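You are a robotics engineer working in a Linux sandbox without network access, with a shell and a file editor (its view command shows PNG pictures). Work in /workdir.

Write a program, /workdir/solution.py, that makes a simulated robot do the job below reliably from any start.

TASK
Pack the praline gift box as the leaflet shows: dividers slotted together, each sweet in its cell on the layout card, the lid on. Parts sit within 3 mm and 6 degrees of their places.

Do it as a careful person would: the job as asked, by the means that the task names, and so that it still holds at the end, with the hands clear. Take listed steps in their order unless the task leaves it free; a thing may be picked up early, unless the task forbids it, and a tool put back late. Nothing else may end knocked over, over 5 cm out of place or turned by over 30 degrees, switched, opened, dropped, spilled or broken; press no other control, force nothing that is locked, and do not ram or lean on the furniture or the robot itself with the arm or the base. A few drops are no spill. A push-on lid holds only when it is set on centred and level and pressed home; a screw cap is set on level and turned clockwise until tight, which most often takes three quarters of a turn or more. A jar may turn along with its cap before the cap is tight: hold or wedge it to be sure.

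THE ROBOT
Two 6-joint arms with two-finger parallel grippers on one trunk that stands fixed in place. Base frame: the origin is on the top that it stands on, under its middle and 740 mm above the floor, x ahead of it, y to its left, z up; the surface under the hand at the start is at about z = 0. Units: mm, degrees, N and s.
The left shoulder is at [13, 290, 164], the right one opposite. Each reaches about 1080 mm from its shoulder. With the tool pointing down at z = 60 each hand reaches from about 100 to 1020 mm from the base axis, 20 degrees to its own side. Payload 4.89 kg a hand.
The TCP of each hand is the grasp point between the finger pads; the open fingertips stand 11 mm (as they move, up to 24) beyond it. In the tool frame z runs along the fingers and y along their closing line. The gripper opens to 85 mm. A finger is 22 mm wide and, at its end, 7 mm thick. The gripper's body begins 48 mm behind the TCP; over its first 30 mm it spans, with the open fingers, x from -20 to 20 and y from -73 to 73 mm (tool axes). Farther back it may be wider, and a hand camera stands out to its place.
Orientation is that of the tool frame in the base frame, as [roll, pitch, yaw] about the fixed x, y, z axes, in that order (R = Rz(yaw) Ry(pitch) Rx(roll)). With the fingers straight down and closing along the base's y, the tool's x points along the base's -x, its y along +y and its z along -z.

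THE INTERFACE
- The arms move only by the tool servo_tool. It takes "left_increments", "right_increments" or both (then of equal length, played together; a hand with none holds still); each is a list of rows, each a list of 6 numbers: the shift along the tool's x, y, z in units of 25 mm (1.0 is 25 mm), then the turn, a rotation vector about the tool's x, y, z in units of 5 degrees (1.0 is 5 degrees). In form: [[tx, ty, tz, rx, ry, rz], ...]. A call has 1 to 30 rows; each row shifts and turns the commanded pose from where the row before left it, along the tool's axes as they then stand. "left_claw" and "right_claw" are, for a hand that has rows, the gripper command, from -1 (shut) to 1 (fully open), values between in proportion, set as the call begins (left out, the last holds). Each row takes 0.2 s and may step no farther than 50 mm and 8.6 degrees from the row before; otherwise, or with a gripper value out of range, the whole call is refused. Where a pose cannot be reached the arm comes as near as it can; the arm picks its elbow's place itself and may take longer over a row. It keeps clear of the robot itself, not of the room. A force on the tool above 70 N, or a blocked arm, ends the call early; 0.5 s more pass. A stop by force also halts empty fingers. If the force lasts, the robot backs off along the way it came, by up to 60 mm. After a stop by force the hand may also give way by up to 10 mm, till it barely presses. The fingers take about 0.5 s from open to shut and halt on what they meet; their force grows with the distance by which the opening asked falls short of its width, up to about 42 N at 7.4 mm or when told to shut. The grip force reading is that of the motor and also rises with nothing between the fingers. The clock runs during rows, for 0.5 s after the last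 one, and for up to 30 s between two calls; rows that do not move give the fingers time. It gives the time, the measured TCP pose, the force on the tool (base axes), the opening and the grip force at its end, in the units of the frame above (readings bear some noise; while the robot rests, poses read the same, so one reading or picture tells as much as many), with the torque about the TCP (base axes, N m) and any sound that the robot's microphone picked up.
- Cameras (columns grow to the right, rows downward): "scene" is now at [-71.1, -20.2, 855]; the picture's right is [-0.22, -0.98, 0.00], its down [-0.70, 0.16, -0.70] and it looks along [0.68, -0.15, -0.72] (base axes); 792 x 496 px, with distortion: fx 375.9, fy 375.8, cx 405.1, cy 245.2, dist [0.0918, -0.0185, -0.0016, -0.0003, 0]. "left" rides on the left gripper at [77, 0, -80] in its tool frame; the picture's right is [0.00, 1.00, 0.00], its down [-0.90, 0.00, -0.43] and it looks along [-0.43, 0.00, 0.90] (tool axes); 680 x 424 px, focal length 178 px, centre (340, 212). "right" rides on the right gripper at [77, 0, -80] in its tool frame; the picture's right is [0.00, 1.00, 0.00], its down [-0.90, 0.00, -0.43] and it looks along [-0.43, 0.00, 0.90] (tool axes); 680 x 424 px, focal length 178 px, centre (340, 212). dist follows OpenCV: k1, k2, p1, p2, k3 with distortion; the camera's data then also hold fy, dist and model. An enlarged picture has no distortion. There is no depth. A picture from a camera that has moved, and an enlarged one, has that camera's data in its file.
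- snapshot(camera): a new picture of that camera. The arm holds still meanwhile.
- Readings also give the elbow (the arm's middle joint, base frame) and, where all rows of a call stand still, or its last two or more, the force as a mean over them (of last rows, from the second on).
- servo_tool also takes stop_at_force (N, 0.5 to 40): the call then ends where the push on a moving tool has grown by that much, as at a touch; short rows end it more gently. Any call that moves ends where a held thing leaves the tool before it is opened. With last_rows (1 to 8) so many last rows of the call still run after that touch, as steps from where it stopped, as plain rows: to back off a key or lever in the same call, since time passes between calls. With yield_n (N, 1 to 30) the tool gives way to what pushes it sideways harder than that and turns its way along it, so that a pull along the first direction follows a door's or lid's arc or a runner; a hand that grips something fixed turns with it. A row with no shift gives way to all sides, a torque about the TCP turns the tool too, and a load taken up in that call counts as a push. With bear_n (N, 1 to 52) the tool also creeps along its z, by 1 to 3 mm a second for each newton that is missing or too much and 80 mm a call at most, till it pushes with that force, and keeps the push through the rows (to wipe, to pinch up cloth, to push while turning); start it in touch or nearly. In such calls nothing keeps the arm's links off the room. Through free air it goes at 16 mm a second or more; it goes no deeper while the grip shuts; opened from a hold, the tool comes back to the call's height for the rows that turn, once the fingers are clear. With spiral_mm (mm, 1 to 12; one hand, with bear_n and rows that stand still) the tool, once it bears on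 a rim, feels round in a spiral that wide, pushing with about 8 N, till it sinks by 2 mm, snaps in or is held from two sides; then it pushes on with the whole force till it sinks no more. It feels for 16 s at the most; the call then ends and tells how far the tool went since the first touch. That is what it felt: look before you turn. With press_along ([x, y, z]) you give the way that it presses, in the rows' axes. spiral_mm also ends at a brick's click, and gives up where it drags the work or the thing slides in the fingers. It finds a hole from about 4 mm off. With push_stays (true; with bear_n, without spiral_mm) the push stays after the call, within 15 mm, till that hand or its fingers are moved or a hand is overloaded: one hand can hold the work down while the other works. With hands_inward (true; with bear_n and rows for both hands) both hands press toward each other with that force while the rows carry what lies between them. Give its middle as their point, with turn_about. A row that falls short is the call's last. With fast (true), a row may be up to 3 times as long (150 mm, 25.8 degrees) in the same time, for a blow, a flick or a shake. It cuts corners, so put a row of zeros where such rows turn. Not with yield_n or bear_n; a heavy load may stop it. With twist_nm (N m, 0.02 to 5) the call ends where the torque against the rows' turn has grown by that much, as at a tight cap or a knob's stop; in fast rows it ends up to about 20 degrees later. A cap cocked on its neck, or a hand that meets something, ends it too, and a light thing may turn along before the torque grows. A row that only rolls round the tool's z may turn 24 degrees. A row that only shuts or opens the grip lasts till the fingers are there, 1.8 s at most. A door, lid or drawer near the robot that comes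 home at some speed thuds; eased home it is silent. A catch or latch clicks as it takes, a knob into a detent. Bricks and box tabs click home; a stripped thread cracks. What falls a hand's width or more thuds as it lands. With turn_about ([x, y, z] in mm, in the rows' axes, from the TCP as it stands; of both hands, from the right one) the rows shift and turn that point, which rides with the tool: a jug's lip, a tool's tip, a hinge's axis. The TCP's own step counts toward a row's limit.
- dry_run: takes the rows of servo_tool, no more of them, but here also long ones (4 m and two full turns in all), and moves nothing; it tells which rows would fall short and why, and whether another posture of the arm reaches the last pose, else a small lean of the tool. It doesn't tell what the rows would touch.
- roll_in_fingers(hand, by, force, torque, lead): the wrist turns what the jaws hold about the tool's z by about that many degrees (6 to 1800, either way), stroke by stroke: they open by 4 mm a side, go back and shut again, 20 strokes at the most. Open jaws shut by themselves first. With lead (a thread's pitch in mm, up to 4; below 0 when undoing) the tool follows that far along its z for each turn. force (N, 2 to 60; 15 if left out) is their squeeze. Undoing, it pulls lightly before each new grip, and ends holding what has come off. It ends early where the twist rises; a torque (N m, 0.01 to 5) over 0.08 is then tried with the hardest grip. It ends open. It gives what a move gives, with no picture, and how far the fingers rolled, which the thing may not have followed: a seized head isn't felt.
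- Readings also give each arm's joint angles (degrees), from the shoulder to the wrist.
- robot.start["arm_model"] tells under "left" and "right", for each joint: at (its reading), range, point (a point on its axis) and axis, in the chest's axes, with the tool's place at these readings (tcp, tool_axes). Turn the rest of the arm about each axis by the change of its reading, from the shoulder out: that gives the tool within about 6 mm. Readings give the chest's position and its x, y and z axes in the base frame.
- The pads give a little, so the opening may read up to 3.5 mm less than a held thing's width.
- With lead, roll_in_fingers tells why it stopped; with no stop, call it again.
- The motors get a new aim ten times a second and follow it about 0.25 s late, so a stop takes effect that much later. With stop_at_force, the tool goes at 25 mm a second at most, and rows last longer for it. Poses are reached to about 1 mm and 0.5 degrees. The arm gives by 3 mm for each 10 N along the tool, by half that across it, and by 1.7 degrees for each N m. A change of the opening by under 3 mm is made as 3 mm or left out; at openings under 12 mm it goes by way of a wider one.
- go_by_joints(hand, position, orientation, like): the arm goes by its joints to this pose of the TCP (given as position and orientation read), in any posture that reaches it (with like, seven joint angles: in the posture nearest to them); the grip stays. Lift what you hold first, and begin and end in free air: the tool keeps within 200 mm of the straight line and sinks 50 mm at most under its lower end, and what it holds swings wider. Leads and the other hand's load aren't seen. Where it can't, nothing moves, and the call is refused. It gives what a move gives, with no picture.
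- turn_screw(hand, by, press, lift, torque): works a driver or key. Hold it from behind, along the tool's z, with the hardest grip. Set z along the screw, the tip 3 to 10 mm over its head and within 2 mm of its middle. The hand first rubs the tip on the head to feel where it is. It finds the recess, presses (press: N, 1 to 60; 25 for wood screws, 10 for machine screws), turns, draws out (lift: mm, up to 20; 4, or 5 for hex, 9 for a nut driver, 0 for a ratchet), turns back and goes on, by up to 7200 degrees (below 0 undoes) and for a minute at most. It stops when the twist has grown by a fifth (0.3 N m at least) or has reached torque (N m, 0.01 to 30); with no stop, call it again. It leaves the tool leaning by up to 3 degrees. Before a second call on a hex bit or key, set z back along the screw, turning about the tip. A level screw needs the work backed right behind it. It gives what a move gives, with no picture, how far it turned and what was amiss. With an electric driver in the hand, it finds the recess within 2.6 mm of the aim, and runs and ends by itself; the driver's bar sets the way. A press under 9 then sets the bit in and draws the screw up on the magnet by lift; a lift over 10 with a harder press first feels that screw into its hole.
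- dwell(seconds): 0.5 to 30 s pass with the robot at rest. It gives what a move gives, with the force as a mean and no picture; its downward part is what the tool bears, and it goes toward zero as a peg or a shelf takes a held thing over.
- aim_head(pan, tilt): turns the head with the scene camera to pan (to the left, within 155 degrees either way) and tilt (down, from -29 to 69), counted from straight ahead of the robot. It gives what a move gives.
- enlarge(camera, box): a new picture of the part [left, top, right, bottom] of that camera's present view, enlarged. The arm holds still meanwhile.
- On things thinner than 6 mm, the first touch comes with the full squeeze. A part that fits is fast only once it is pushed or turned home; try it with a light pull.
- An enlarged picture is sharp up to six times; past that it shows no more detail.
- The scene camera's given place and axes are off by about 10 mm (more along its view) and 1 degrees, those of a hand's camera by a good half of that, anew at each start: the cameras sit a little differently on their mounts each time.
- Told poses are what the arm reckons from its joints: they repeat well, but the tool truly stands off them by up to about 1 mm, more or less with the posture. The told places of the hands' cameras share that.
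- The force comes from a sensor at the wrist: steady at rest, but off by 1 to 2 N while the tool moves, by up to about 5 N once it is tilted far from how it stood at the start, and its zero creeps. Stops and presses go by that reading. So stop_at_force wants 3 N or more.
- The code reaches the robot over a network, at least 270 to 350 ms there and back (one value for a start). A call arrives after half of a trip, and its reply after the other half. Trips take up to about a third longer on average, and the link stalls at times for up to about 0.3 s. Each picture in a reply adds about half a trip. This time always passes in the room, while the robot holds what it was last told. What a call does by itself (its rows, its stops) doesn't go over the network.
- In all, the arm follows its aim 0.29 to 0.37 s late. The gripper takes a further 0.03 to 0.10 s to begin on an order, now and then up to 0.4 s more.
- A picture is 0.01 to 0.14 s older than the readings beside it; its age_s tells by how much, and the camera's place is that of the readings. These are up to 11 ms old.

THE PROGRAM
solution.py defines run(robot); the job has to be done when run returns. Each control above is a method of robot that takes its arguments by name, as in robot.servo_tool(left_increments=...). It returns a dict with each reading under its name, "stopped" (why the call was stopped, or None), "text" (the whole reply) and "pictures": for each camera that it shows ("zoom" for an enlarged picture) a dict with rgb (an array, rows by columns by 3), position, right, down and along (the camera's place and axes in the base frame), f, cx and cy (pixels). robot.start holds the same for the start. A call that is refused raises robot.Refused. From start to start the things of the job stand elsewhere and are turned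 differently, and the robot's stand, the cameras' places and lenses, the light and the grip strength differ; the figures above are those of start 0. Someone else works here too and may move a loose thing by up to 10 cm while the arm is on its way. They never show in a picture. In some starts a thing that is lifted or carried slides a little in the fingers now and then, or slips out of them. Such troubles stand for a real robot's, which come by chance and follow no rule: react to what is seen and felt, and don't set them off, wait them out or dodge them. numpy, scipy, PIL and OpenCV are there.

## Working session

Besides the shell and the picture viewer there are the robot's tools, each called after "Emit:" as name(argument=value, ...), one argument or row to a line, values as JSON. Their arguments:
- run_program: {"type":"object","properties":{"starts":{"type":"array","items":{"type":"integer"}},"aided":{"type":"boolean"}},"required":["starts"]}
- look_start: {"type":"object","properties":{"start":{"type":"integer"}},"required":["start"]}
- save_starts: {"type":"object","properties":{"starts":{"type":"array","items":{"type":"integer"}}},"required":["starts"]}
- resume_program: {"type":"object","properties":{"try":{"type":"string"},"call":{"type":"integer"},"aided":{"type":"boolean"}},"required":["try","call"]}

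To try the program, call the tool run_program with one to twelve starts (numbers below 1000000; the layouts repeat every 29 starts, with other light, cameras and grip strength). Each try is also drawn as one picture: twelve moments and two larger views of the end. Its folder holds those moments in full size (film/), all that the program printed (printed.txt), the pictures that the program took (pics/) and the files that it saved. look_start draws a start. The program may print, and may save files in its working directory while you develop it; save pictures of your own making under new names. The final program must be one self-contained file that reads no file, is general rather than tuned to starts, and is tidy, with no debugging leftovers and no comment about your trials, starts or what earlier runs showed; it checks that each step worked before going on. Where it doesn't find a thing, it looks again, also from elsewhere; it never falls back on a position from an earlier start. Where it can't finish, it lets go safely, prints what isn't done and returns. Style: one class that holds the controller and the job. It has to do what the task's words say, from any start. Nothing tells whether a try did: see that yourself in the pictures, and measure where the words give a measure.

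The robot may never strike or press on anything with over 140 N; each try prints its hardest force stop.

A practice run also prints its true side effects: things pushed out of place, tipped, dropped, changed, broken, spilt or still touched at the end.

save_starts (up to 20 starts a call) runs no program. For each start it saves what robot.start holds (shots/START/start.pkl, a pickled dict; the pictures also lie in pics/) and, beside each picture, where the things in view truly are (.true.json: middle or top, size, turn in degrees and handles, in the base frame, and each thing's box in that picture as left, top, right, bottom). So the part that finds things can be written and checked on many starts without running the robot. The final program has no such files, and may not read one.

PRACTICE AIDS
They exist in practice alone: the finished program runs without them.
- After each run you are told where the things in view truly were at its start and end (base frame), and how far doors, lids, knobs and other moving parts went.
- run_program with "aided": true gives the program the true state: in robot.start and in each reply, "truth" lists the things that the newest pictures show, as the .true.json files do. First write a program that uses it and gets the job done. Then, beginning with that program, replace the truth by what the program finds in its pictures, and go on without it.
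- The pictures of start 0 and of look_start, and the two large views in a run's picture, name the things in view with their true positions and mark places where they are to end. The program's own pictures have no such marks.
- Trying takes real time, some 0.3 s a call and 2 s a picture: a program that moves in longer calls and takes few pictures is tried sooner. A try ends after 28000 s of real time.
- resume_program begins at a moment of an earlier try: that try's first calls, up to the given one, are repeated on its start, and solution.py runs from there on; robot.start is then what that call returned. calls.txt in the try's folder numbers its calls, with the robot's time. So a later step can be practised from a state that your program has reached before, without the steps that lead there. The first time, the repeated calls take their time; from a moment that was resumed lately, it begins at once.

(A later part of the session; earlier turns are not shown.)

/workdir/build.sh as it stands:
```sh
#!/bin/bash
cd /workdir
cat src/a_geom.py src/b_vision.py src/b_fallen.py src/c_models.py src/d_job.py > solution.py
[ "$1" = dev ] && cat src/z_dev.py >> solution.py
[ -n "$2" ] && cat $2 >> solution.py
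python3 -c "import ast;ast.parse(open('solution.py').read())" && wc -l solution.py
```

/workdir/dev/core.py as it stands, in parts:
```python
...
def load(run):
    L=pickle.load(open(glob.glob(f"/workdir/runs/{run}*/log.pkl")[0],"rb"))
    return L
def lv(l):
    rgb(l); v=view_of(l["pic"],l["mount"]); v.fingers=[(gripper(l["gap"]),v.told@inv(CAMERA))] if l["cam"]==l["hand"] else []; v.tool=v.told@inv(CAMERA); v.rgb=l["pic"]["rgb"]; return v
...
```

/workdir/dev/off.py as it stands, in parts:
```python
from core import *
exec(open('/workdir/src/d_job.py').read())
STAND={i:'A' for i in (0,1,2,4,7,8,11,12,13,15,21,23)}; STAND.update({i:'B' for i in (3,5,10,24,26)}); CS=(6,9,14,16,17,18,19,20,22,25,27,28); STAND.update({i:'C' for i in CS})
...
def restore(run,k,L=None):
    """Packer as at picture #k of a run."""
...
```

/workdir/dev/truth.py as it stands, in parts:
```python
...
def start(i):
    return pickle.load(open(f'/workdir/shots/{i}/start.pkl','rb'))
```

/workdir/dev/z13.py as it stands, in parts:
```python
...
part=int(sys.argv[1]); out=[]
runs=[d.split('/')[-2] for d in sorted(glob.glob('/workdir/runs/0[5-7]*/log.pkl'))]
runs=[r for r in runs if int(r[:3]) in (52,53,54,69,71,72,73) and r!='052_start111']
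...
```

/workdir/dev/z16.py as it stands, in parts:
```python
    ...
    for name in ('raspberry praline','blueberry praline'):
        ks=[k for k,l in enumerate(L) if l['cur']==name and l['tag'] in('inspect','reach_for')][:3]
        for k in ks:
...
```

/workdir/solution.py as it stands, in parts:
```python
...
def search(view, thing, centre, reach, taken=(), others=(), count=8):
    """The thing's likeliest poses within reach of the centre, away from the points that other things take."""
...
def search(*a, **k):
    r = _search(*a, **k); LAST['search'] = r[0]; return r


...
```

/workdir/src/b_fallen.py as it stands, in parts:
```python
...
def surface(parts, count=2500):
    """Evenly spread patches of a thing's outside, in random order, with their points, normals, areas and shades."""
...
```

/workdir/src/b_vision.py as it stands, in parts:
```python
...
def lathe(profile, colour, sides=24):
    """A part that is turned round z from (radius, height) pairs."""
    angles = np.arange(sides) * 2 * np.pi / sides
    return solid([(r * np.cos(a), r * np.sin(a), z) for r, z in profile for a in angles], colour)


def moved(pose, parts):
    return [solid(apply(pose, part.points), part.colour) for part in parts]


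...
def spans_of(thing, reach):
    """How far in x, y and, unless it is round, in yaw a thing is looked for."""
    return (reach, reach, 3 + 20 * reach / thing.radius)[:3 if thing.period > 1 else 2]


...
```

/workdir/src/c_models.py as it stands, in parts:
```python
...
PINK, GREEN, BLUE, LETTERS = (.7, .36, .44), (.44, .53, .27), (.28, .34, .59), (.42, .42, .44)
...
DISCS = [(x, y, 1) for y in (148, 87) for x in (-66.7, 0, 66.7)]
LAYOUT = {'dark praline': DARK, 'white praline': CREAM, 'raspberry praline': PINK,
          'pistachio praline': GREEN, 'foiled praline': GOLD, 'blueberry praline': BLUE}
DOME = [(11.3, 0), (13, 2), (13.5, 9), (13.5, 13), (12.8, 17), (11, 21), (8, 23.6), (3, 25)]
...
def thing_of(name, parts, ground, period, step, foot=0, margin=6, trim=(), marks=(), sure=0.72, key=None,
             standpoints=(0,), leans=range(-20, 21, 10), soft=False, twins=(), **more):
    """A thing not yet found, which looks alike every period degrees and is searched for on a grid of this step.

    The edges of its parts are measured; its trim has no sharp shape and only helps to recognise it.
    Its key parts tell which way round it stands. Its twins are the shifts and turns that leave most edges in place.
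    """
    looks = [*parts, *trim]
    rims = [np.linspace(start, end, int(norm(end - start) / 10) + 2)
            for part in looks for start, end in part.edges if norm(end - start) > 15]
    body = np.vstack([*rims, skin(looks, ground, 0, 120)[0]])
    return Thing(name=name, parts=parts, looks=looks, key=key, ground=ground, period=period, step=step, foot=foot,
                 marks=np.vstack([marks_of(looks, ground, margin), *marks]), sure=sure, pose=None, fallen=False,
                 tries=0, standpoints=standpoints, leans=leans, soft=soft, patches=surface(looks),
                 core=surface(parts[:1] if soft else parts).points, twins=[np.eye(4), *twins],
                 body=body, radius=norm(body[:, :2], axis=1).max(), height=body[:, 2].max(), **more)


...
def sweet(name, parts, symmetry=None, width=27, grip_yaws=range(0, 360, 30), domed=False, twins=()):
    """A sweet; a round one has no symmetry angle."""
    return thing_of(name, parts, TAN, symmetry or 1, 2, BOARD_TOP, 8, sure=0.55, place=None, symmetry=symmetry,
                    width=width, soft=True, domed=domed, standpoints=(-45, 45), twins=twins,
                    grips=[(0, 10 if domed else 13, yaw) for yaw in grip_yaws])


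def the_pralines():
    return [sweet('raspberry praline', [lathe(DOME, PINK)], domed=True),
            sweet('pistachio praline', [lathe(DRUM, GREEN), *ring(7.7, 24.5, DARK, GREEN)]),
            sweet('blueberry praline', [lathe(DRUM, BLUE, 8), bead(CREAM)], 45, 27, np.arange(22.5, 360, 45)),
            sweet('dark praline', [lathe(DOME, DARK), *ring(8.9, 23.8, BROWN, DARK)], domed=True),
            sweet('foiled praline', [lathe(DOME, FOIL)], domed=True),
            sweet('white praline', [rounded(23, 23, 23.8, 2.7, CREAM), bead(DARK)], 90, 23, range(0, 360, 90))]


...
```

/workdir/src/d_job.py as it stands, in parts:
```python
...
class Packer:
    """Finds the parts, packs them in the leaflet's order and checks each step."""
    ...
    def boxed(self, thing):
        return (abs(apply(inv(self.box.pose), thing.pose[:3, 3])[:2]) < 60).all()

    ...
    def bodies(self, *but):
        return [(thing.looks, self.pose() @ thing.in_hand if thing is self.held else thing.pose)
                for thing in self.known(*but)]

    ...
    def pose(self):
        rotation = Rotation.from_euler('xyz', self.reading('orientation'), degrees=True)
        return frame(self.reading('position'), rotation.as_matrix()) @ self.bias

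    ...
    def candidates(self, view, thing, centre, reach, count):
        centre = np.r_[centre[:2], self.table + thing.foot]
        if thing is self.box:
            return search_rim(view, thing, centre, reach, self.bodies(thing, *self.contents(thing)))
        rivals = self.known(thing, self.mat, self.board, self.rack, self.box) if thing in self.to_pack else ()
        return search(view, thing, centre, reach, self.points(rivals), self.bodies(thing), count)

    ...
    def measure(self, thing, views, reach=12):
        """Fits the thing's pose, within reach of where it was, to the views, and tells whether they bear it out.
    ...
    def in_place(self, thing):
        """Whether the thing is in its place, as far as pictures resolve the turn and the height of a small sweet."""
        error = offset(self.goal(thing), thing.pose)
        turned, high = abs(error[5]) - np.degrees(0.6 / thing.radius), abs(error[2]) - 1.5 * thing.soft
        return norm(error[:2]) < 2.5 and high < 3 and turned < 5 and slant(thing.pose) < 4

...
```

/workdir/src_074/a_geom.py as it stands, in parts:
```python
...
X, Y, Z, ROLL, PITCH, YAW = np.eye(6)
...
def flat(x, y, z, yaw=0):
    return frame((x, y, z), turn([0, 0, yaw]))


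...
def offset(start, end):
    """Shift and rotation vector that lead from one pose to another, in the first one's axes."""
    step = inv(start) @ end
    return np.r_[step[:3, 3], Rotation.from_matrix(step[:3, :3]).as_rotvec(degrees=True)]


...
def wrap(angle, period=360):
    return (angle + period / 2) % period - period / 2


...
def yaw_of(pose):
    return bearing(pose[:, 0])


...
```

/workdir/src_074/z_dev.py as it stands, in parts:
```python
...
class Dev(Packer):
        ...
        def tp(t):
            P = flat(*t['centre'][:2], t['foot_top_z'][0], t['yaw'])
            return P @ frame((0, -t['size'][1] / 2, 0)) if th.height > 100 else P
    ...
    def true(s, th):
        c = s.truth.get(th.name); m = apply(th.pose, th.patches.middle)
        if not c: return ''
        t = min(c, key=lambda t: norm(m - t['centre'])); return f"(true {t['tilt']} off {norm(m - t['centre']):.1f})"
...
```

View /workdir/dev/a.png

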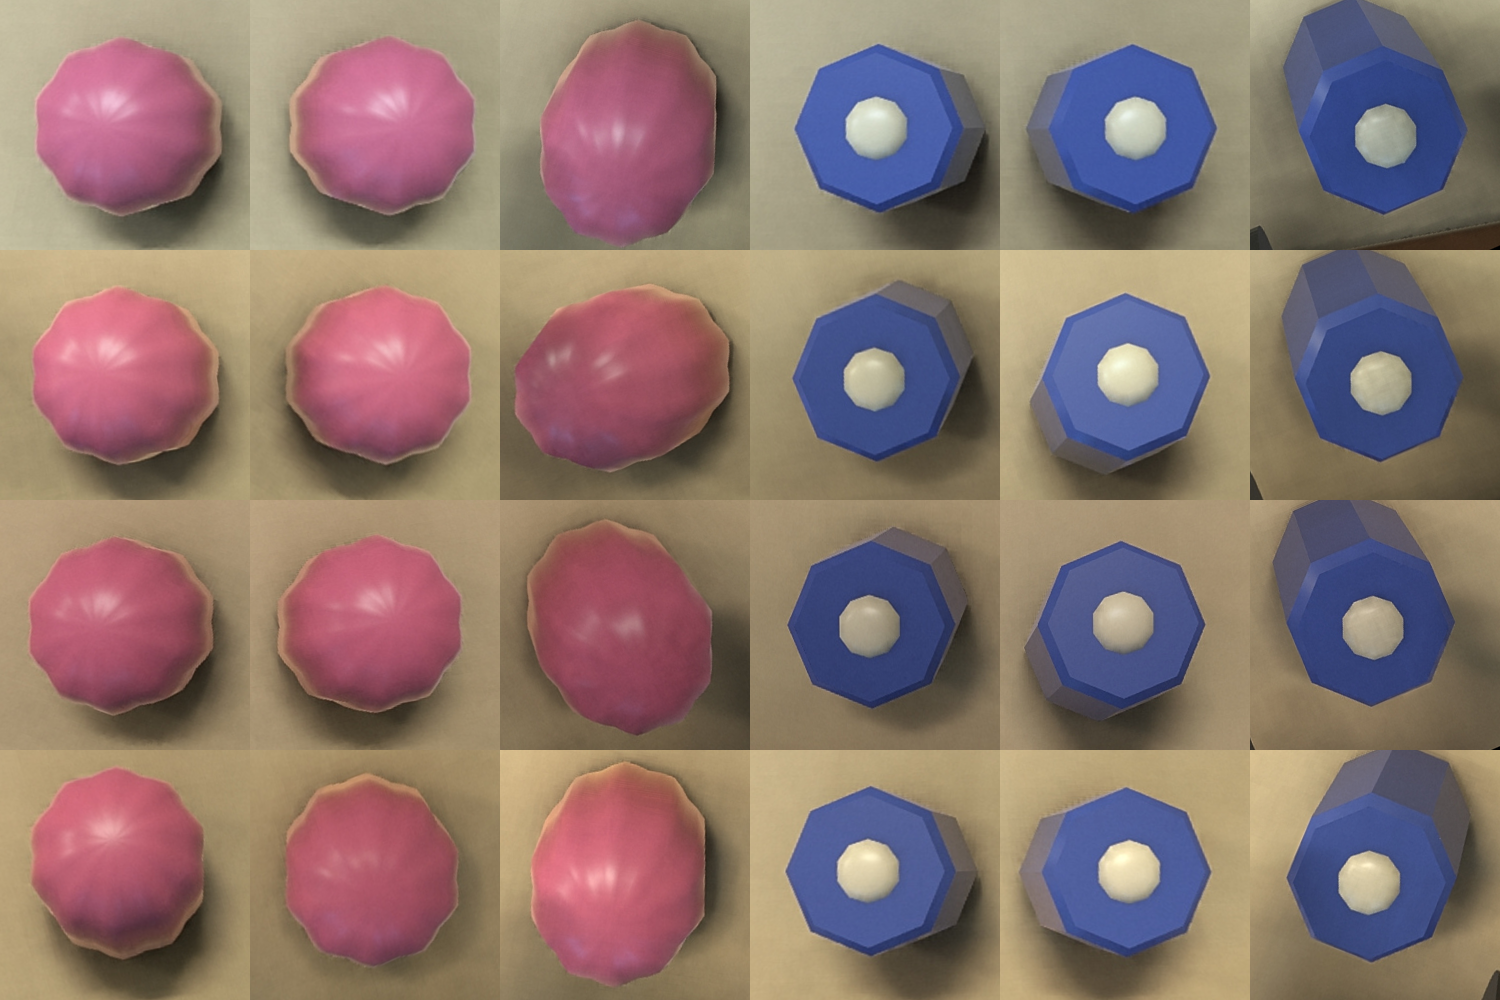

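```bash
cd /workdir/dev; grep -n "^DOME\|^DRUM" ../src/c_models.py; sed -n '/^def lathe/,/^def moved/p' ../src/b_vision.py; cat > z17.py <<'E'
from off import *
runs=[d.split('/')[-2] for d in sorted(glob.glob('/workdir/runs/0[5-7]*/log.pkl'))]
runs=[r for r in runs if int(r[:3]) in (53,54,69,71,72,73)]
out=[]; name='raspberry praline'
for run in runs:
    L=load(run); k=0
    while k<len(L)-1:
        l=L[k]; grp=None
        if l['cur']==name and l['tag']=='inspect' and L[k+1]['tag']=='inspect': grp=[k,k+1]
        if l['cur']==name and l['tag']=='reach_for': grp=[k]
        if not grp: k+=1; continue
        T=[t for j in grp for t in (L[j]['truth'] or []) if t['name']==name]; k+=len(grp)
        if not T or T[0]['tilt']>3: continue
        p,_,_=restore(run,grp[0]+1,L)
        for j in grp: L[j]['pic']['rgb']=None
        out.append(dict(name=run,n=int(run.split('start')[1]),th=[t.name for t in p.to_pack].index(name),poses=[t.pose for t in [p.mat,p.box,p.rack,p.leaflet,p.card,*p.to_pack,p.board]],table=p.table,ls=[{a:L[j][a] for a in('pic','mount','gap','cam','hand')} for j in grp],true=T[0]))
pickle.dump(out,open('rasp.pkl','wb')); print(len(out))
E
time python3 z17.py
cat > z18.py <<'E'
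from off import *
B=pickle.load(open('rasp.pkl','rb')); p=Packer(Bag(start=start(0)))
def deca(s,n=10): return sweet('raspberry praline',moved(flat(0,0,0,18),[lathe([(r*s,z) for r,z in DOME],PINK,n)]),36,domed=True)
MOD={'round':sweet('raspberry praline',[lathe(DOME,PINK)],domed=True),**{str(s):deca(s) for s in map(float,sys.argv[1].split(','))}}
R={}; rng=np.random.default_rng(0)
for b in B[::2] if len(sys.argv)>2 else B:
    p.table=b['table']
    for t,P in zip([p.mat,p.box,p.rack,p.leaflet,p.card,*p.to_pack,p.board],b['poses']): t.pose=P
    views=[lv(dict(l,pic=dict(l['pic']))) for l in b['ls']]; old=p.to_pack[b['th']]; true=tp(b['true']); two=len(views)>1
    kind='reach' if not two else 'box' if p.boxed(old) else 'free'; yaw=rng.uniform(-18,18) if kind=='free' else rng.uniform(-2,2)
    for n,th in MOD.items():
        th.pose=flat(*old.pose[:3,3],yaw_of(true)+yaw); p.to_pack[b['th']]=th; p.shift=lambda t,P:None
        moves=[X,Y]+[YAW]*(th.period>1)+[Z]*two
        f=(triangulate if two else fit)(views,th.parts,th.pose,np.array(moves),spans_of(th,12) if two else 0,p.bodies(th),th.ground)
        e=offset(true,f.pose); e[:3]=f.pose[:3,3]-true[:3,3]; R.setdefault((kind,n),[]).append([*e[:3],wrap(e[5],36),f.support])
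    p.to_pack[b['th']]=old
for k in sorted(R):
    a=np.array(R[k]); d=a[:,:3]-np.array(R[k[0],'round'])[:,:3]
    print(k,len(a),'xy rms %.2f'%np.sqrt((a[:,:2]**2).sum(1).mean()),'z %.2f+-%.2f'%(a[:,2].mean(),a[:,2].std()),'vs round max',abs(d).max(0),'yaw',np.percentile(abs(a[:,3]),[50,90,100]),'sup',np.percentile(a[:,4],[0,10,50]))
E
export OMP_NUM_THREADS=1 OPENBLAS_NUM_THREADS=1; time (python3 z18.py 1.0,1.02 1 > o1.txt & python3 z18.py 1.04,1.06 1 > o2.txt; wait); cat o1.txt o2.txt | sort -u
```

```text
22:DOME = [(11.3, 0), (13, 2), (13.5, 9), (13.5, 13), (12.8, 17), (11, 21), (8, 23.6), (3, 25)]
23:DRUM = [(12.2, 0), (13.5, 1.4), (13.5, 22.6), (12.2, 24)]
def lathe(profile, colour, sides=24):
    """A part that is turned round z from (radius, height) pairs."""
    angles = np.arange(sides) * 2 * np.pi / sides
    return solid([(r * np.cos(a), r * np.sin(a), z) for r, z in profile for a in angles], colour)


def moved(pose, parts):
148
('box', '1.0') 24 xy rms 1.23 z 2.55+-1.08 vs round max [0.13 0.16 1.44] yaw [0.39 0.92 1.22] sup [0.75 0.83 0.9 ]
('box', '1.02') 24 xy rms 1.23 z 2.03+-1.07 vs round max [0.13 0.13 0.6 ] yaw [0.53 0.9  1.04] sup [0.76 0.8  0.91]
('box', '1.04') 24 xy rms 1.23 z 1.01+-1.05 vs round max [0.18 0.19 0.94] yaw [0.55 1.18 2.92] sup [0.6  0.68 0.76]
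('box', '1.06') 24 xy rms 1.21 z 0.06+-1.05 vs round max [0.28 0.26 2.19] yaw [0.55 1.71 2.58] sup [0.64 0.69 0.77]
('box', 'round') 24 xy rms 1.24 z 1.71+-1.06 vs round max [0. 0. 0.] yaw [1.15 1.92 1.99] sup [0.72 0.76 0.84]
('free', '1.0') 25 xy rms 1.09 z 1.19+-0.89 vs round max [0.22 0.15 1.14] yaw [0.57 1.1  5.16] sup [0.7  0.74 0.84]
('free', '1.02') 25 xy rms 1.09 z 0.55+-0.88 vs round max [0.14 0.13 0.46] yaw [0.4  1.08 7.41] sup [0.68 0.7  0.78]
('free', '1.04') 25 xy rms 1.05 z -0.42+-0.92 vs round max [0.13 0.16 0.97] yaw [ 0.61  2.   10.17] sup [0.58 0.63 0.7 ]
('free', '1.06') 25 xy rms 1.07 z -1.40+-0.87 vs round max [0.18 0.16 1.9 ] yaw [0.34 1.1  3.32] sup [0.78 0.84 0.89]
('free', 'round') 25 xy rms 1.08 z 0.27+-0.88 vs round max [0. 0. 0.] yaw [ 6.78 15.22 16.79] sup [0.67 0.68 0.74]
('reach', '1.0') 25 xy rms 1.00 z 0.27+-0.73 vs round max [0.67 0.48 0.  ] yaw [0.94 2.07 2.65] sup [0.46 0.49 0.59]
('reach', '1.02') 25 xy rms 0.96 z 0.27+-0.73 vs round max [0.42 0.24 0.  ] yaw [0.79 1.95 2.74] sup [0.56 0.68 0.79]
('reach', '1.04') 25 xy rms 0.96 z 0.27+-0.73 vs round max [0.33 0.18 0.  ] yaw [1.58 2.66 2.98] sup [0.67 0.72 0.83]
('reach', '1.06') 25 xy rms 1.00 z 0.27+-0.73 vs round max [0.54 0.46 0.  ] yaw [0.97 2.13 2.95] sup [0.61 0.68 0.79]
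('reach', 'round') 25 xy rms 0.95 z 0.27+-0.73 vs round max [0. 0. 0.] yaw [1.15 1.78 1.92] sup [0.56 0.58 0.7 ]
real	1m18.462s
user	1m58.906s
sys	0m2.199s

real	0m24.684s
user	0m48.091s
sys	0m0.398s
```

```bash
cd /workdir; grep -n "domed\|\.symmetry\|\.period" src/*.py | cut -c1-170; python3 - <<'E'
def sub(f,a,b):
    s=open(f).read(); assert s.count(a)==1,(f,a,s.count(a)); open(f,'w').write(s.replace(a,b))
M,J='src/c_models.py','src/d_job.py'
sub(M,'''    return [sweet('raspberry praline', [lathe(DOME, PINK)], domed=True),
''','''    fluted = moved(flat(0, 0, 0, 18), [lathe(np.array(DOME) * [1.025, 1], PINK, 10)])
    return [sweet('raspberry praline', fluted, 36, domed=True, twins=[flat(0, 0, 0, 12), flat(0, 0, 0, -12)]),
''')
sub(M,'''soft=False, twins=(), **more):''','''soft=False, domed=False, twins=(), **more):''')
sub(M,'''leans=leans, soft=soft, patches=surface(looks),''','''leans=leans, soft=soft, domed=domed, patches=surface(looks),''')
sub(J,'''        """Whether the thing is in its place, as far as pictures resolve the turn and the height of a small sweet."""
''','''        """Whether the thing is in its place, as far as pictures resolve the turn and the height of a small sweet."""
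''')
sub(J,'''and high < 3 and turned < 5 and slant''','''and high < 3 and (turned < 5 or thing.domed) and slant''')
E
cd dev; cat > z19.py <<'E'
from off import *
B=pickle.load(open('rasp.pkl','rb')); p=Packer(Bag(start=start(0)))
MOD={'round':sweet('raspberry praline',[lathe(DOME,PINK)],domed=True),'new':p.pralines[0]}
R={}; rng=np.random.default_rng(0)
for b in B[int(sys.argv[1])::2]:
    p.table=b['table']
    for t,P in zip([p.mat,p.box,p.rack,p.leaflet,p.card,*p.to_pack,p.board],b['poses']): t.pose=P
    views=[lv(dict(l,pic=dict(l['pic']))) for l in b['ls']]; old=p.to_pack[b['th']]; P0=old.pose; true=tp(b['true'])
    if len(views)<2: continue
    kind='box' if p.boxed(old) else 'free'; yaw=rng.uniform(-18,18)
    for n,th in MOD.items():
        th.pose=flat(*P0[:3,3],yaw_of(true)+yaw); p.to_pack[b['th']]=th
        c=p.candidates(views[0],th,P0[:3,3],8,3)[0] if kind=='free' else Bag(likeness=0,worth=0)
        ok=p.measure(th,views); R.setdefault((kind,n),[]).append([c.likeness,c.worth,ok,abs(wrap(yaw_of(th.pose)-yaw_of(true),36)),norm((th.pose-true)[:2,3]),(th.pose-true)[2,3]])
for k in sorted(R): a=np.array(R[k]); print(k,len(a),'min',a.min(0),'med',np.median(a,0),'max',a.max(0))
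E
export OMP_NUM_THREADS=1 OPENBLAS_NUM_THREADS=1; time (python3 z19.py 0 > o1.txt & python3 z19.py 1 > o2.txt; wait); cat o1.txt o2.txt | sort
```

```text
src/b_fallen.py:137:    moves, likely = np.eye(6)[:6 if thing.period > 1 else 5], scores > scores[0] - 0.25
src/b_vision.py:187:        yaws = np.degrees(shifts / thing.radius) if thing.period > 1 else [0]
src/b_vision.py:347:    return (reach, reach, 3 + 20 * reach / thing.radius)[:3 if thing.period > 1 else 2]
src/b_vision.py:364:    yaws = np.linspace(0, thing.period, int(np.ceil(thing.period / stride)), endpoint=False)
src/b_vision.py:372:        alike = (abs(wrap(yaws - yaws[k], thing.period)) < 3 * stride) | (found[-1].likeness == 0)
src/c_models.py:63:    return across + [(side * UP, np.ptp(thing.core[:, 2])) for side in (-1, 1) if thing.soft and not thing.domed]
src/c_models.py:158:def sweet(name, parts, symmetry=None, width=27, grip_yaws=range(0, 360, 30), domed=False, twins=()):
src/c_models.py:161:                    width=width, soft=True, domed=domed, standpoints=(-45, 45), twins=twins,
src/c_models.py:162:                    grips=[(0, 10 if domed else 13, yaw) for yaw in grip_yaws])
src/c_models.py:166:    return [sweet('raspberry praline', [lathe(DOME, PINK)], domed=True),
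src/c_models.py:169:            sweet('dark praline', [lathe(DOME, DARK), *ring(8.9, 23.8, BROWN, DARK)], domed=True),
src/c_models.py:170:            sweet('foiled praline', [lathe(DOME, FOIL)], domed=True),
src/d_job.py:80:        return place @ flat(0, 0, 0, turned - (wrap(turned, thing.symmetry) if thing.symmetry else 0))
src/d_job.py:264:        moves, spans = [X, Y] + [YAW] * (thing.period > 1), reach and spans_of(thing, reach)
src/d_job.py:284:        yaw = yaw_of(self.aim) + wrap(yaw_of(thing.pose) - yaw_of(self.aim), thing.period)
('box', 'new') 24 min [ 0.    0.    1.    0.    0.08 -0.88] med [0.   0.   1.   0.71 0.75 1.88] max [0.   0.   1.   2.6  1.48 3.2 ]
('box', 'new') 24 min [ 0.    0.    1.    0.05  0.32 -0.14] med [0.   0.   1.   0.49 1.23 2.17] max [0.   0.   1.   1.42 1.98 3.38]
('box', 'round') 24 min [ 0.    0.    1.    0.51  0.11 -0.95] med [0.   0.   1.   7.74 0.7  1.78] max [ 0.    0.    1.   17.9   1.57  3.1 ]
('box', 'round') 24 min [ 0.    0.    1.    1.57  0.36 -0.3 ] med [0.   0.   1.   7.59 1.18 2.05] max [ 0.    0.    1.   17.31  1.98  3.33]
('free', 'new') 24 min [ 0.38  0.42  0.    0.01  0.1  -0.78] med [0.84 1.68 1.   0.55 0.86 0.4 ] max [ 0.94  1.82  1.    8.29 32.96  1.7 ]
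('free', 'new') 25 min [ 0.76  1.53  1.    0.07  0.27 -1.03] med [0.85 1.65 1.   0.38 1.06 0.49] max [0.94 1.8  1.   6.69 2.02 1.76]
('free', 'round') 24 min [ 0.38  0.54  0.    1.49  0.11 -0.83] med [0.84 1.57 1.   7.4  0.89 0.44] max [ 0.94  1.73  1.   17.31 32.96  1.68]
('free', 'round') 25 min [ 0.79  1.46  1.    0.51  0.25 -1.24] med [0.83 1.57 1.   8.26 1.07 0.45] max [ 0.93  1.75  1.   17.9   1.95  1.68]
real	0m39.010s
user	1m16.766s
sys	0m0.424s
```

```bash
cd /workdir; cat runs/07[23]*/trace.txt | grep "IN PLACE" | grep -E "praline|bar" | python3 -c "
import sys,re,numpy as np
D={}
for l in sys.stdin:
    m=re.search(r'IN PLACE (\w+) \w+ (\w+) \[(.*)\]',l); e=np.array(m[3].split(),float)
    if np.hypot(*e[:2])<6: D.setdefault(m[1],[]).append([np.hypot(*e[:2]),e[2],e[3]])
for k,a in D.items(): a=np.array(a); print(k,len(a),'xy',np.percentile(a[:,0],[50,100]).round(1),'z',np.percentile(a[:,1],[0,50,100]).round(1),'yaw',abs(a[:,2]).max())
"; ./build.sh; awk 'length>120' solution.py; python3 -c "import solution"; cp solution.py final_v5.py
```

```text
dark 38 xy [0.6 1.5] z [-1.  -0.1  0.6] yaw 0.0
white 38 xy [0.6 1.4] z [-0.6  0.6  1.2] yaw 2.3
raspberry 38 xy [0.7 1.6] z [0.  1.2 2.3] yaw 0.0
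pistachio 38 xy [0.6 1.6] z [-0.5  0.   0.8] yaw 0.0
foiled 39 xy [0.7 2. ] z [-2.3 -1.   5.8] yaw 0.0
blueberry 38 xy [0.9 1.5] z [0.3 1.4 2.7] yaw 5.4
marzipan 38 xy [0.7 1.5] z [0.  0.5 0.9] yaw 0.6
1946 solution.py
```

Emit:
run_program(
  starts=[250,251,252,253,254,255,256,257,258,259],
  aided=false,
)

```text
start 250: the program ran to its end; ended at 755 s after 397 calls; force stops 0; side effects: none; picture: runs/076_start250/film.png
truly, at the start (base frame, mm): gift box middle [744.0, 400.0, 11.0], turned 141.0 degrees; long divider middle [879.0, 221.0, 15.0], turned 135.0 degrees; short divider middle [941.0, 283.0, 15.0], turned 135.0 degrees; long divider middle [848.0, 190.0, 15.0], turned 135.0 degrees; short divider middle [910.0, 252.0, 15.0], turned 135.0 degrees; dark praline middle [523.0, 515.0, 16.0], turned 133.0 degrees; white praline middle [610.0, 504.0, 15.0], turned 127.0 degrees; raspberry praline middle [497.0, 549.0, 16.0], turned 132.0 degrees; pistachio praline middle [522.0, 588.0, 15.0], turned 143.0 degrees; foiled praline middle [582.0, 465.0, 16.0], turned 152.0 degrees; blueberry praline middle [581.0, 556.0, 15.0], turned 130.0 degrees; marzipan bar middle [613.0, 597.0, 15.0], turned 132.0 degrees; ribboned lid middle [1048.0, 141.0, 26.0], turned 133.0 degrees; praline leaflet middle [441.0, 367.0, 133.0], turned 135.0 degrees; layout card middle [853.0, 30.0, 89.0], turned 149.0 degrees
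truly, at the end (base frame, mm): gift box middle [744.0, 400.0, 11.0], turned 141.0 degrees; long divider middle [733.0, 386.0, 16.0], turned 141.0 degrees; short divider middle [753.0, 376.0, 16.0], turned -127.0 degrees; long divider middle [759.0, 419.0, 16.0], turned 142.0 degrees; short divider middle [720.0, 403.0, 16.0], turned -127.0 degrees; dark praline middle [753.0, 344.0, 19.0], turned 151.0 degrees; white praline middle [720.0, 369.0, 18.0], turned 141.0 degrees; raspberry praline middle [687.0, 396.0, 19.0], turned 140.0 degrees; pistachio praline middle [780.0, 377.0, 18.0], turned 146.0 degrees; foiled praline middle [745.0, 402.0, 19.0], turned 149.0 degrees; blueberry praline middle [714.0, 429.0, 18.0], turned 145.0 degrees; marzipan bar middle [772.0, 433.0, 18.0], turned 141.0 degrees; ribboned lid middle [745.0, 400.0, 32.0], turned 141.0 degrees; layout card middle [853.0, 30.0, 89.0], turned 149.0 degrees; praline leaflet middle [441.0, 367.0, 133.0], turned 135.0 degrees; stamp body middle [530.0, -601.0, 37.0], turned -45.0 degrees
Trying again: stopped in row 5 (left hand): the held thing left the tool; the commanded pose is now the measured one.
Trying again: stopped in row 6 (left hand): the held thing left the tool; the commanded pose is now the measured one.
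The box is packed and its lid is on.

start 251: the program ran to its end; ended at 1102 s after 514 calls; force stops 0; side effects: none; picture: runs/076_start251/film.png
truly, at the start (base frame, mm): gift box middle [741.0, 401.0, 11.0], turned 135.0 degrees; long divider middle [879.0, 221.0, 15.0], turned 135.0 degrees; short divider middle [941.0, 283.0, 15.0], turned 135.0 degrees; long divider middle [848.0, 190.0, 15.0], turned 135.0 degrees; short divider middle [910.0, 252.0, 15.0], turned 135.0 degrees; dark praline middle [555.0, 523.0, 16.0], turned 140.0 degrees; white praline middle [606.0, 501.0, 15.0], turned 130.0 degrees; raspberry praline middle [507.0, 538.0, 16.0], turned 137.0 degrees; pistachio praline middle [523.0, 584.0, 15.0], turned 135.0 degrees; foiled praline middle [576.0, 470.0, 16.0], turned 129.0 degrees; blueberry praline middle [582.0, 561.0, 15.0], turned 129.0 degrees; marzipan bar middle [622.0, 584.0, 15.0], turned 139.0 degrees; ribboned lid middle [1043.0, 105.0, 26.0], turned 111.0 degrees; layout card middle [657.0, 91.0, 89.0], turned 134.0 degrees; praline leaflet middle [442.0, 361.0, 133.0], turned 132.0 degrees
truly, at the end (base frame, mm): gift box middle [742.0, 402.0, 11.0], turned 135.0 degrees; long divider middle [730.0, 389.0, 16.0], turned 135.0 degrees; short divider middle [747.0, 377.0, 16.0], turned -135.0 degrees; long divider middle [759.0, 418.0, 16.0], turned 135.0 degrees; short divider middle [583.0, 372.0, 1.0], turned 130.0 degrees; dark praline middle [555.0, 523.0, 16.0], turned 140.0 degrees; white praline middle [606.0, 501.0, 15.0], turned 130.0 degrees; raspberry praline middle [507.0, 538.0, 16.0], turned 137.0 degrees; pistachio praline middle [523.0, 584.0, 15.0], turned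 135.0 degrees; foiled praline middle [576.0, 470.0, 16.0], turned 129.0 degrees; blueberry praline middle [582.0, 561.0, 15.0], turned 129.0 degrees; marzipan bar middle [622.0, 584.0, 15.0], turned 139.0 degrees; ribboned lid middle [1043.0, 105.0, 26.0], turned 111.0 degrees; praline leaflet middle [440.0, 358.0, 133.0], turned 132.0 degrees; layout card middle [657.0, 91.0, 89.0], turned 134.0 degrees; stamp body middle [530.0, -601.0, 37.0], turned -45.0 degrees
Trying again: the short divider did not go all the way down.
Trying again: the fingers missed the short divider.
Trying again: stopped in row 3 (left hand): the held thing left the tool; the commanded pose is now the measured one.
Trying again: stopped in row 3 (left hand): the held thing left the tool; the commanded pose is now the measured one.
Gave up: the short divider would not go into its place. Not packed: short divider, dark praline, white praline, raspberry praline, pistachio praline, foiled praline, blueberry praline, marzipan bar, lid.

start 252: the program ran to its end; ended at 810 s after 416 calls; force stops 0; side effects: none; picture: runs/076_start252/film.png
truly, at the start (base frame, mm): gift box middle [752.0, 375.0, 11.0], turned 142.0 degrees; long divider middle [879.0, 221.0, 15.0], turned 135.0 degrees; short divider middle [941.0, 283.0, 15.0], turned 135.0 degrees; long divider middle [848.0, 190.0, 15.0], turned 135.0 degrees; short divider middle [910.0, 252.0, 15.0], turned 135.0 degrees; dark praline middle [533.0, 500.0, 16.0], turned 138.0 degrees; white praline middle [628.0, 521.0, 15.0], turned 138.0 degrees; raspberry praline middle [510.0, 552.0, 16.0], turned 122.0 degrees; pistachio praline middle [542.0, 591.0, 15.0], turned 135.0 degrees; foiled praline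 middle [576.0, 460.0, 16.0], turned 129.0 degrees; blueberry praline middle [575.0, 531.0, 15.0], turned 127.0 degrees; marzipan bar middle [631.0, 583.0, 15.0], turned 142.0 degrees; ribboned lid middle [1074.0, 209.0, 26.0], turned 146.0 degrees; praline leaflet middle [436.0, 357.0, 133.0], turned 128.0 degrees; layout card middle [802.0, -34.0, 89.0], turned 105.0 degrees
truly, at the end (base frame, mm): gift box middle [754.0, 376.0, 11.0], turned 142.0 degrees; long divider middle [744.0, 362.0, 16.0], turned 142.0 degrees; short divider middle [763.0, 352.0, 16.0], turned -128.0 degrees; long divider middle [769.0, 395.0, 16.0], turned 142.0 degrees; short divider middle [730.0, 378.0, 16.0], turned -127.0 degrees; dark praline middle [764.0, 319.0, 19.0], turned 138.0 degrees; white praline middle [731.0, 345.0, 18.0], turned 142.0 degrees; raspberry praline middle [698.0, 370.0, 19.0], turned 103.0 degrees; pistachio praline middle [790.0, 352.0, 18.0], turned 134.0 degrees; foiled praline middle [756.0, 378.0, 19.0], turned 129.0 degrees; blueberry praline middle [724.0, 403.0, 18.0], turned 145.0 degrees; marzipan bar middle [781.0, 410.0, 18.0], turned 143.0 degrees; ribboned lid middle [755.0, 376.0, 32.0], turned 142.0 degrees; layout card middle [802.0, -34.0, 89.0], turned 105.0 degrees; praline leaflet middle [436.0, 357.0, 133.0], turned 128.0 degrees; stamp body middle [530.0, -601.0, 37.0], turned -45.0 degrees
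Trying again: the short divider did not go all the way down.
The box is packed and its lid is on.

start 253: the program ran to its end; ended at 662 s after 341 calls; force stops 0; side effects: none; picture: runs/076_start253/film.png
truly, at the start (base frame, mm): gift box middle [748.0, -205.0, 11.0], turned 84.0 degrees; long divider middle [728.0, -415.0, 15.0], turned 90.0 degrees; short divider middle [816.0, -415.0, 15.0], turned 90.0 degrees; long divider middle [684.0, -415.0, 15.0], turned 90.0 degrees; short divider middle [772.0, -415.0, 15.0], turned 90.0 degrees; dark praline middle [693.0, 26.0, 16.0], turned 82.0 degrees; white praline middle [737.0, -23.0, 15.0], turned 96.0 degrees; raspberry praline middle [685.0, 87.0, 16.0], turned 90.0 degrees; pistachio praline middle [738.0, 86.0, 15.0], turned 105.0 degrees; foiled praline middle [679.0, -32.0, 16.0], turned 89.0 degrees; blueberry praline middle [738.0, 31.0, 15.0], turned 92.0 degrees; marzipan bar middle [806.0, 34.0, 15.0], turned 79.0 degrees; ribboned lid middle [755.0, -639.0, 26.0], turned 105.0 degrees; praline leaflet middle [519.0, -71.0, 133.0], turned 89.0 degrees; layout card middle [566.0, -472.0, 89.0], turned 83.0 degrees
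truly, at the end (base frame, mm): gift box middle [748.0, -205.0, 11.0], turned 84.0 degrees; long divider middle [730.0, -203.0, 16.0], turned 84.0 degrees; short divider middle [732.0, -224.0, 16.0], turned 174.0 degrees; long divider middle [772.0, -207.0, 16.0], turned 84.0 degrees; short divider middle [737.0, -182.0, 16.0], turned 174.0 degrees; dark praline middle [705.0, -241.0, 19.0], turned 81.0 degrees; white praline middle [710.0, -200.0, 18.0], turned 84.0 degrees; raspberry praline middle [714.0, -158.0, 19.0], turned 83.0 degrees; pistachio praline middle [748.0, -247.0, 18.0], turned 106.0 degrees; foiled praline middle [751.0, -204.0, 19.0], turned 91.0 degrees; blueberry praline middle [757.0, -164.0, 18.0], turned 81.0 degrees; marzipan bar middle [792.0, -209.0, 18.0], turned 84.0 degrees; ribboned lid middle [748.0, -205.0, 32.0], turned 84.0 degrees; layout card middle [566.0, -472.0, 89.0], turned 83.0 degrees; praline leaflet middle [519.0, -71.0, 133.0], turned 89.0 degrees
The box is packed and its lid is on.

start 254: the program ran to its end; ended at 718 s after 359 calls; force stops 0; side effects: none; picture: runs/076_start254/film.png
truly, at the start (base frame, mm): gift box middle [743.0, 389.0, 11.0], turned 144.0 degrees; long divider middle [879.0, 221.0, 15.0], turned 135.0 degrees; short divider middle [941.0, 283.0, 15.0], turned 135.0 degrees; long divider middle [848.0, 190.0, 15.0], turned 135.0 degrees; short divider middle [910.0, 252.0, 15.0], turned 135.0 degrees; dark praline middle [547.0, 518.0, 16.0], turned 145.0 degrees; white praline middle [618.0, 529.0, 15.0], turned 128.0 degrees; raspberry praline middle [509.0, 547.0, 16.0], turned 130.0 degrees; pistachio praline middle [537.0, 580.0, 15.0], turned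 132.0 degrees; foiled praline middle [579.0, 476.0, 16.0], turned 132.0 degrees; blueberry praline middle [580.0, 551.0, 15.0], turned 135.0 degrees; marzipan bar middle [618.0, 605.0, 15.0], turned 128.0 degrees; ribboned lid middle [1037.0, 122.0, 26.0], turned 119.0 degrees; praline leaflet middle [440.0, 376.0, 133.0], turned 134.0 degrees; layout card middle [814.0, 33.0, 89.0], turned 150.0 degrees
truly, at the end (base frame, mm): gift box middle [743.0, 389.0, 11.0], turned 144.0 degrees; long divider middle [733.0, 375.0, 16.0], turned 144.0 degrees; short divider middle [753.0, 366.0, 16.0], turned -126.0 degrees; long divider middle [757.0, 409.0, 16.0], turned 144.0 degrees; short divider middle [719.0, 391.0, 16.0], turned -126.0 degrees; dark praline middle [755.0, 333.0, 19.0], turned 145.0 degrees; white praline middle [720.0, 358.0, 18.0], turned 144.0 degrees; raspberry praline middle [686.0, 383.0, 19.0], turned 144.0 degrees; pistachio praline middle [779.0, 367.0, 18.0], turned 135.0 degrees; foiled praline middle [745.0, 392.0, 19.0], turned 129.0 degrees; blueberry praline middle [711.0, 417.0, 18.0], turned 147.0 degrees; marzipan bar middle [769.0, 425.0, 18.0], turned 144.0 degrees; ribboned lid middle [743.0, 389.0, 32.0], turned 144.0 degrees; layout card middle [814.0, 33.0, 89.0], turned 150.0 degrees; praline leaflet middle [440.0, 376.0, 133.0], turned 134.0 degrees; stamp body middle [530.0, -601.0, 37.0], turned -45.0 degrees
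The box is packed and its lid is on.

start 255: the program ran to its end; ended at 678 s after 349 calls; force stops 0; side effects: none; picture: runs/076_start255/film.png
truly, at the start (base frame, mm): gift box middle [757.0, -198.0, 11.0], turned 92.0 degrees; long divider middle [728.0, -415.0, 15.0], turned 90.0 degrees; short divider middle [816.0, -415.0, 15.0], turned 90.0 degrees; long divider middle [684.0, -415.0, 15.0], turned 90.0 degrees; short divider middle [772.0, -415.0, 15.0], turned 90.0 degrees; dark praline middle [680.0, 20.0, 16.0], turned 90.0 degrees; white praline middle [741.0, -15.0, 15.0], turned 94.0 degrees; raspberry praline middle [686.0, 77.0, 16.0], turned 94.0 degrees; pistachio praline middle [747.0, 96.0, 15.0], turned 87.0 degrees; foiled praline middle [683.0, -36.0, 16.0], turned 82.0 degrees; blueberry praline middle [741.0, 47.0, 15.0], turned 87.0 degrees; marzipan bar middle [797.0, 31.0, 15.0], turned 85.0 degrees; ribboned lid middle [731.0, -564.0, 26.0], turned 93.0 degrees; layout card middle [512.0, -459.0, 89.0], turned 124.0 degrees
truly, at the end (base frame, mm): gift box middle [758.0, -197.0, 11.0], turned 92.0 degrees; long divider middle [740.0, -198.0, 16.0], turned 92.0 degrees; short divider middle [745.0, -218.0, 16.0], turned -178.0 degrees; long divider middle [782.0, -196.0, 16.0], turned 92.0 degrees; short divider middle [744.0, -177.0, 16.0], turned -178.0 degrees; dark praline middle [720.0, -241.0, 19.0], turned 92.0 degrees; white praline middle [719.0, -199.0, 18.0], turned 92.0 degrees; raspberry praline middle [718.0, -156.0, 19.0], turned 95.0 degrees; pistachio praline middle [762.0, -238.0, 18.0], turned 91.0 degrees; foiled praline middle [760.0, -197.0, 19.0], turned 82.0 degrees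; blueberry praline middle [759.0, -155.0, 18.0], turned 89.0 degrees; marzipan bar middle [802.0, -196.0, 18.0], turned 92.0 degrees; ribboned lid middle [758.0, -198.0, 32.0], turned 92.0 degrees; praline leaflet middle [525.0, -64.0, 133.0], turned 92.0 degrees; layout card middle [512.0, -459.0, 89.0], turned 124.0 degrees
Trying again: the pistachio praline has moved.
The box is packed and its lid is on.

start 256: the program ran to its end; ended at 673 s after 369 calls; force stops 0; side effects: none; picture: runs/076_start256/film.png
truly, at the start (base frame, mm): gift box middle [348.0, 95.0, 11.0], turned -88.0 degrees; long divider middle [372.0, 315.0, 15.0], turned -90.0 degrees; short divider middle [284.0, 315.0, 15.0], turned -90.0 degrees; long divider middle [416.0, 315.0, 15.0], turned -90.0 degrees; short divider middle [328.0, 315.0, 15.0], turned -90.0 degrees; dark praline middle [420.0, -130.0, 16.0], turned -88.0 degrees; white praline middle [350.0, -75.0, 15.0], turned -87.0 degrees; raspberry praline middle [417.0, -189.0, 16.0], turned -78.0 degrees; pistachio praline middle [361.0, -180.0, 15.0], turned -66.0 degrees; foiled praline middle [397.0, -66.0, 16.0], turned -84.0 degrees; blueberry praline middle [363.0, -132.0, 15.0], turned -81.0 degrees; marzipan bar middle [290.0, -142.0, 15.0], turned -86.0 degrees; ribboned lid middle [425.0, 533.0, 26.0], turned -83.0 degrees; praline leaflet middle [616.0, -42.0, 133.0], turned -93.0 degrees; layout card middle [560.0, 312.0, 89.0], turned -89.0 degrees
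truly, at the end (base frame, mm): gift box middle [349.0, 95.0, 11.0], turned -88.0 degrees; long divider middle [325.0, 94.0, 16.0], turned -88.0 degrees; short divider middle [364.0, 74.0, 16.0], turned 2.0 degrees; long divider middle [367.0, 95.0, 16.0], turned -88.0 degrees; short divider middle [362.0, 116.0, 16.0], turned 2.0 degrees; dark praline middle [387.0, 138.0, 19.0], turned -87.0 degrees; white praline middle [389.0, 95.0, 18.0], turned -89.0 degrees; raspberry praline middle [389.0, 54.0, 19.0], turned -88.0 degrees; pistachio praline middle [345.0, 136.0, 18.0], turned -68.0 degrees; foiled praline middle [346.0, 95.0, 19.0], turned -84.0 degrees; blueberry praline middle [347.0, 53.0, 18.0], turned -92.0 degrees; marzipan bar middle [305.0, 93.0, 18.0], turned -88.0 degrees; ribboned lid middle [349.0, 95.0, 32.0], turned -88.0 degrees; layout card middle [560.0, 312.0, 89.0], turned -89.0 degrees; praline leaflet middle [616.0, -42.0, 133.0], turned -93.0 degrees
Trying again: stopped in row 7 (left hand): the held thing left the tool; the commanded pose is now the measured one.
The box is packed and its lid is on.

start 257: the program ran to its end; ended at 724 s after 369 calls; force stops 0; side effects: none; picture: runs/076_start257/film.png
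truly, at the start (base frame, mm): gift box middle [763.0, 387.0, 11.0], turned 138.0 degrees; long divider middle [879.0, 221.0, 15.0], turned 135.0 degrees; short divider middle [941.0, 283.0, 15.0], turned 135.0 degrees; long divider middle [848.0, 190.0, 15.0], turned 135.0 degrees; short divider middle [910.0, 252.0, 15.0], turned 135.0 degrees; dark praline middle [550.0, 522.0, 16.0], turned 125.0 degrees; white praline middle [604.0, 513.0, 15.0], turned 129.0 degrees; raspberry praline middle [494.0, 546.0, 16.0], turned 135.0 degrees; pistachio praline middle [521.0, 590.0, 15.0], turned 144.0 degrees; foiled praline middle [569.0, 468.0, 16.0], turned 132.0 degrees; blueberry praline middle [588.0, 568.0, 15.0], turned 129.0 degrees; marzipan bar middle [624.0, 597.0, 15.0], turned 143.0 degrees; ribboned lid middle [1077.0, 197.0, 26.0], turned 119.0 degrees; praline leaflet middle [419.0, 373.0, 133.0], turned 135.0 degrees; layout card middle [800.0, -17.0, 89.0], turned 169.0 degrees
truly, at the end (base frame, mm): gift box middle [764.0, 387.0, 11.0], turned 138.0 degrees; long divider middle [752.0, 373.0, 16.0], turned 138.0 degrees; short divider middle [771.0, 363.0, 16.0], turned -132.0 degrees; long divider middle [780.0, 404.0, 16.0], turned 138.0 degrees; short divider middle [739.0, 391.0, 16.0], turned -132.0 degrees; dark praline middle [769.0, 330.0, 19.0], turned 129.0 degrees; white praline middle [739.0, 358.0, 18.0], turned 138.0 degrees; raspberry praline middle [707.0, 387.0, 19.0], turned 139.0 degrees; pistachio praline middle [798.0, 361.0, 18.0], turned 146.0 degrees; foiled praline middle [766.0, 389.0, 19.0], turned 131.0 degrees; blueberry praline middle [735.0, 417.0, 18.0], turned 134.0 degrees; marzipan bar middle [793.0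, 419.0, 18.0], turned 138.0 degrees; ribboned lid middle [765.0, 387.0, 32.0], turned 138.0 degrees; layout card middle [800.0, -17.0, 89.0], turned 169.0 degrees; praline leaflet middle [419.0, 373.0, 133.0], turned 135.0 degrees; stamp body middle [530.0, -601.0, 37.0], turned -45.0 degrees
The box is packed and its lid is on.

start 258: the program ran to its end; ended at 863 s after 441 calls; force stops 0; side effects: none; picture: runs/076_start258/film.png
truly, at the start (base frame, mm): gift box middle [356.0, 102.0, 11.0], turned -90.0 degrees; long divider middle [372.0, 315.0, 15.0], turned -90.0 degrees; short divider middle [284.0, 315.0, 15.0], turned -90.0 degrees; long divider middle [416.0, 315.0, 15.0], turned -90.0 degrees; short divider middle [328.0, 315.0, 15.0], turned -90.0 degrees; dark praline middle [415.0, -128.0, 16.0], turned -87.0 degrees; white praline middle [338.0, -82.0, 15.0], turned -89.0 degrees; raspberry praline middle [407.0, -179.0, 16.0], turned -99.0 degrees; pistachio praline middle [357.0, -176.0, 15.0], turned -77.0 degrees; foiled praline middle [382.0, -79.0, 16.0], turned -82.0 degrees; blueberry praline middle [356.0, -124.0, 15.0], turned -91.0 degrees; marzipan bar middle [278.0, -125.0, 15.0], turned -90.0 degrees; ribboned lid middle [483.0, 498.0, 26.0], turned -84.0 degrees; praline leaflet middle [621.0, -26.0, 133.0], turned -90.0 degrees; layout card middle [648.0, 371.0, 89.0], turned -93.0 degrees
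truly, at the end (base frame, mm): gift box middle [356.0, 102.0, 11.0], turned -90.0 degrees; long divider middle [375.0, 102.0, 16.0], turned -90.0 degrees; short divider middle [370.0, 123.0, 16.0], turned 1.0 degrees; long divider middle [332.0, 102.0, 16.0], turned 90.0 degrees; short divider middle [370.0, 81.0, 16.0], turned 1.0 degrees; dark praline middle [395.0, 144.0, 19.0], turned -87.0 degrees; white praline middle [396.0, 101.0, 18.0], turned -90.0 degrees; raspberry praline middle [395.0, 60.0, 19.0], turned -92.0 degrees; pistachio praline middle [352.0, 144.0, 18.0], turned -77.0 degrees; foiled praline middle [354.0, 102.0, 19.0], turned -81.0 degrees; blueberry praline middle [354.0, 59.0, 18.0], turned -92.0 degrees; marzipan bar middle [313.0, 101.0, 18.0], turned -90.0 degrees; ribboned lid middle [357.0, 102.0, 32.0], turned -90.0 degrees; praline leaflet middle [621.0, -26.0, 133.0], turned -90.0 degrees; layout card middle [648.0, 371.0, 89.0], turned -93.0 degrees
Trying again: stopped in row 4 (left hand): the held thing left the tool; the commanded pose is now the measured one.
The box is packed and its lid is on.

start 259: the program ran to its end; ended at 678 s after 355 calls; force stops 0; side effects: none; picture: runs/076_start259/film.png
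truly, at the start (base frame, mm): gift box middle [740.0, 373.0, 11.0], turned 132.0 degrees; long divider middle [879.0, 221.0, 15.0], turned 135.0 degrees; short divider middle [941.0, 283.0, 15.0], turned 135.0 degrees; long divider middle [848.0, 190.0, 15.0], turned 135.0 degrees; short divider middle [910.0, 252.0, 15.0], turned 135.0 degrees; dark praline middle [544.0, 507.0, 16.0], turned 138.0 degrees; white praline middle [604.0, 514.0, 15.0], turned 130.0 degrees; raspberry praline middle [504.0, 557.0, 16.0], turned 139.0 degrees; pistachio praline middle [543.0, 589.0, 15.0], turned 106.0 degrees; foiled praline middle [576.0, 467.0, 16.0], turned 140.0 degrees; blueberry praline middle [577.0, 546.0, 15.0], turned 131.0 degrees; marzipan bar middle [619.0, 610.0, 15.0], turned 132.0 degrees; ribboned lid middle [1007.0, 52.0, 26.0], turned 172.0 degrees; praline leaflet middle [469.0, 347.0, 133.0], turned 137.0 degrees; layout card middle [781.0, -34.0, 89.0], turned 125.0 degrees
truly, at the end (base frame, mm): gift box middle [727.0, 422.0, 11.0], turned 138.0 degrees; long divider middle [715.0, 409.0, 16.0], turned 138.0 degrees; short divider middle [733.0, 398.0, 16.0], turned -132.0 degrees; long divider middle [743.0, 440.0, 16.0], turned 138.0 degrees; short divider middle [702.0, 426.0, 16.0], turned -131.0 degrees; dark praline middle [733.0, 366.0, 19.0], turned 135.0 degrees; white praline middle [701.0, 394.0, 18.0], turned 138.0 degrees; raspberry praline middle [670.0, 421.0, 19.0], turned 138.0 degrees; pistachio praline middle [761.0, 397.0, 18.0], turned 109.0 degrees; foiled praline middle [729.0, 424.0, 19.0], turned 140.0 degrees; blueberry praline middle [697.0, 453.0, 18.0], turned 142.0 degrees; marzipan bar middle [755.0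, 454.0, 18.0], turned 138.0 degrees; ribboned lid middle [727.0, 422.0, 32.0], turned 138.0 degrees; praline leaflet middle [469.0, 347.0, 133.0], turned 137.0 degrees; stamp body middle [530.0, -601.0, 37.0], turned -45.0 degrees; layout card middle [781.0, -34.0, 89.0], turned 125.0 degrees
The box is packed and its lid is on.
```

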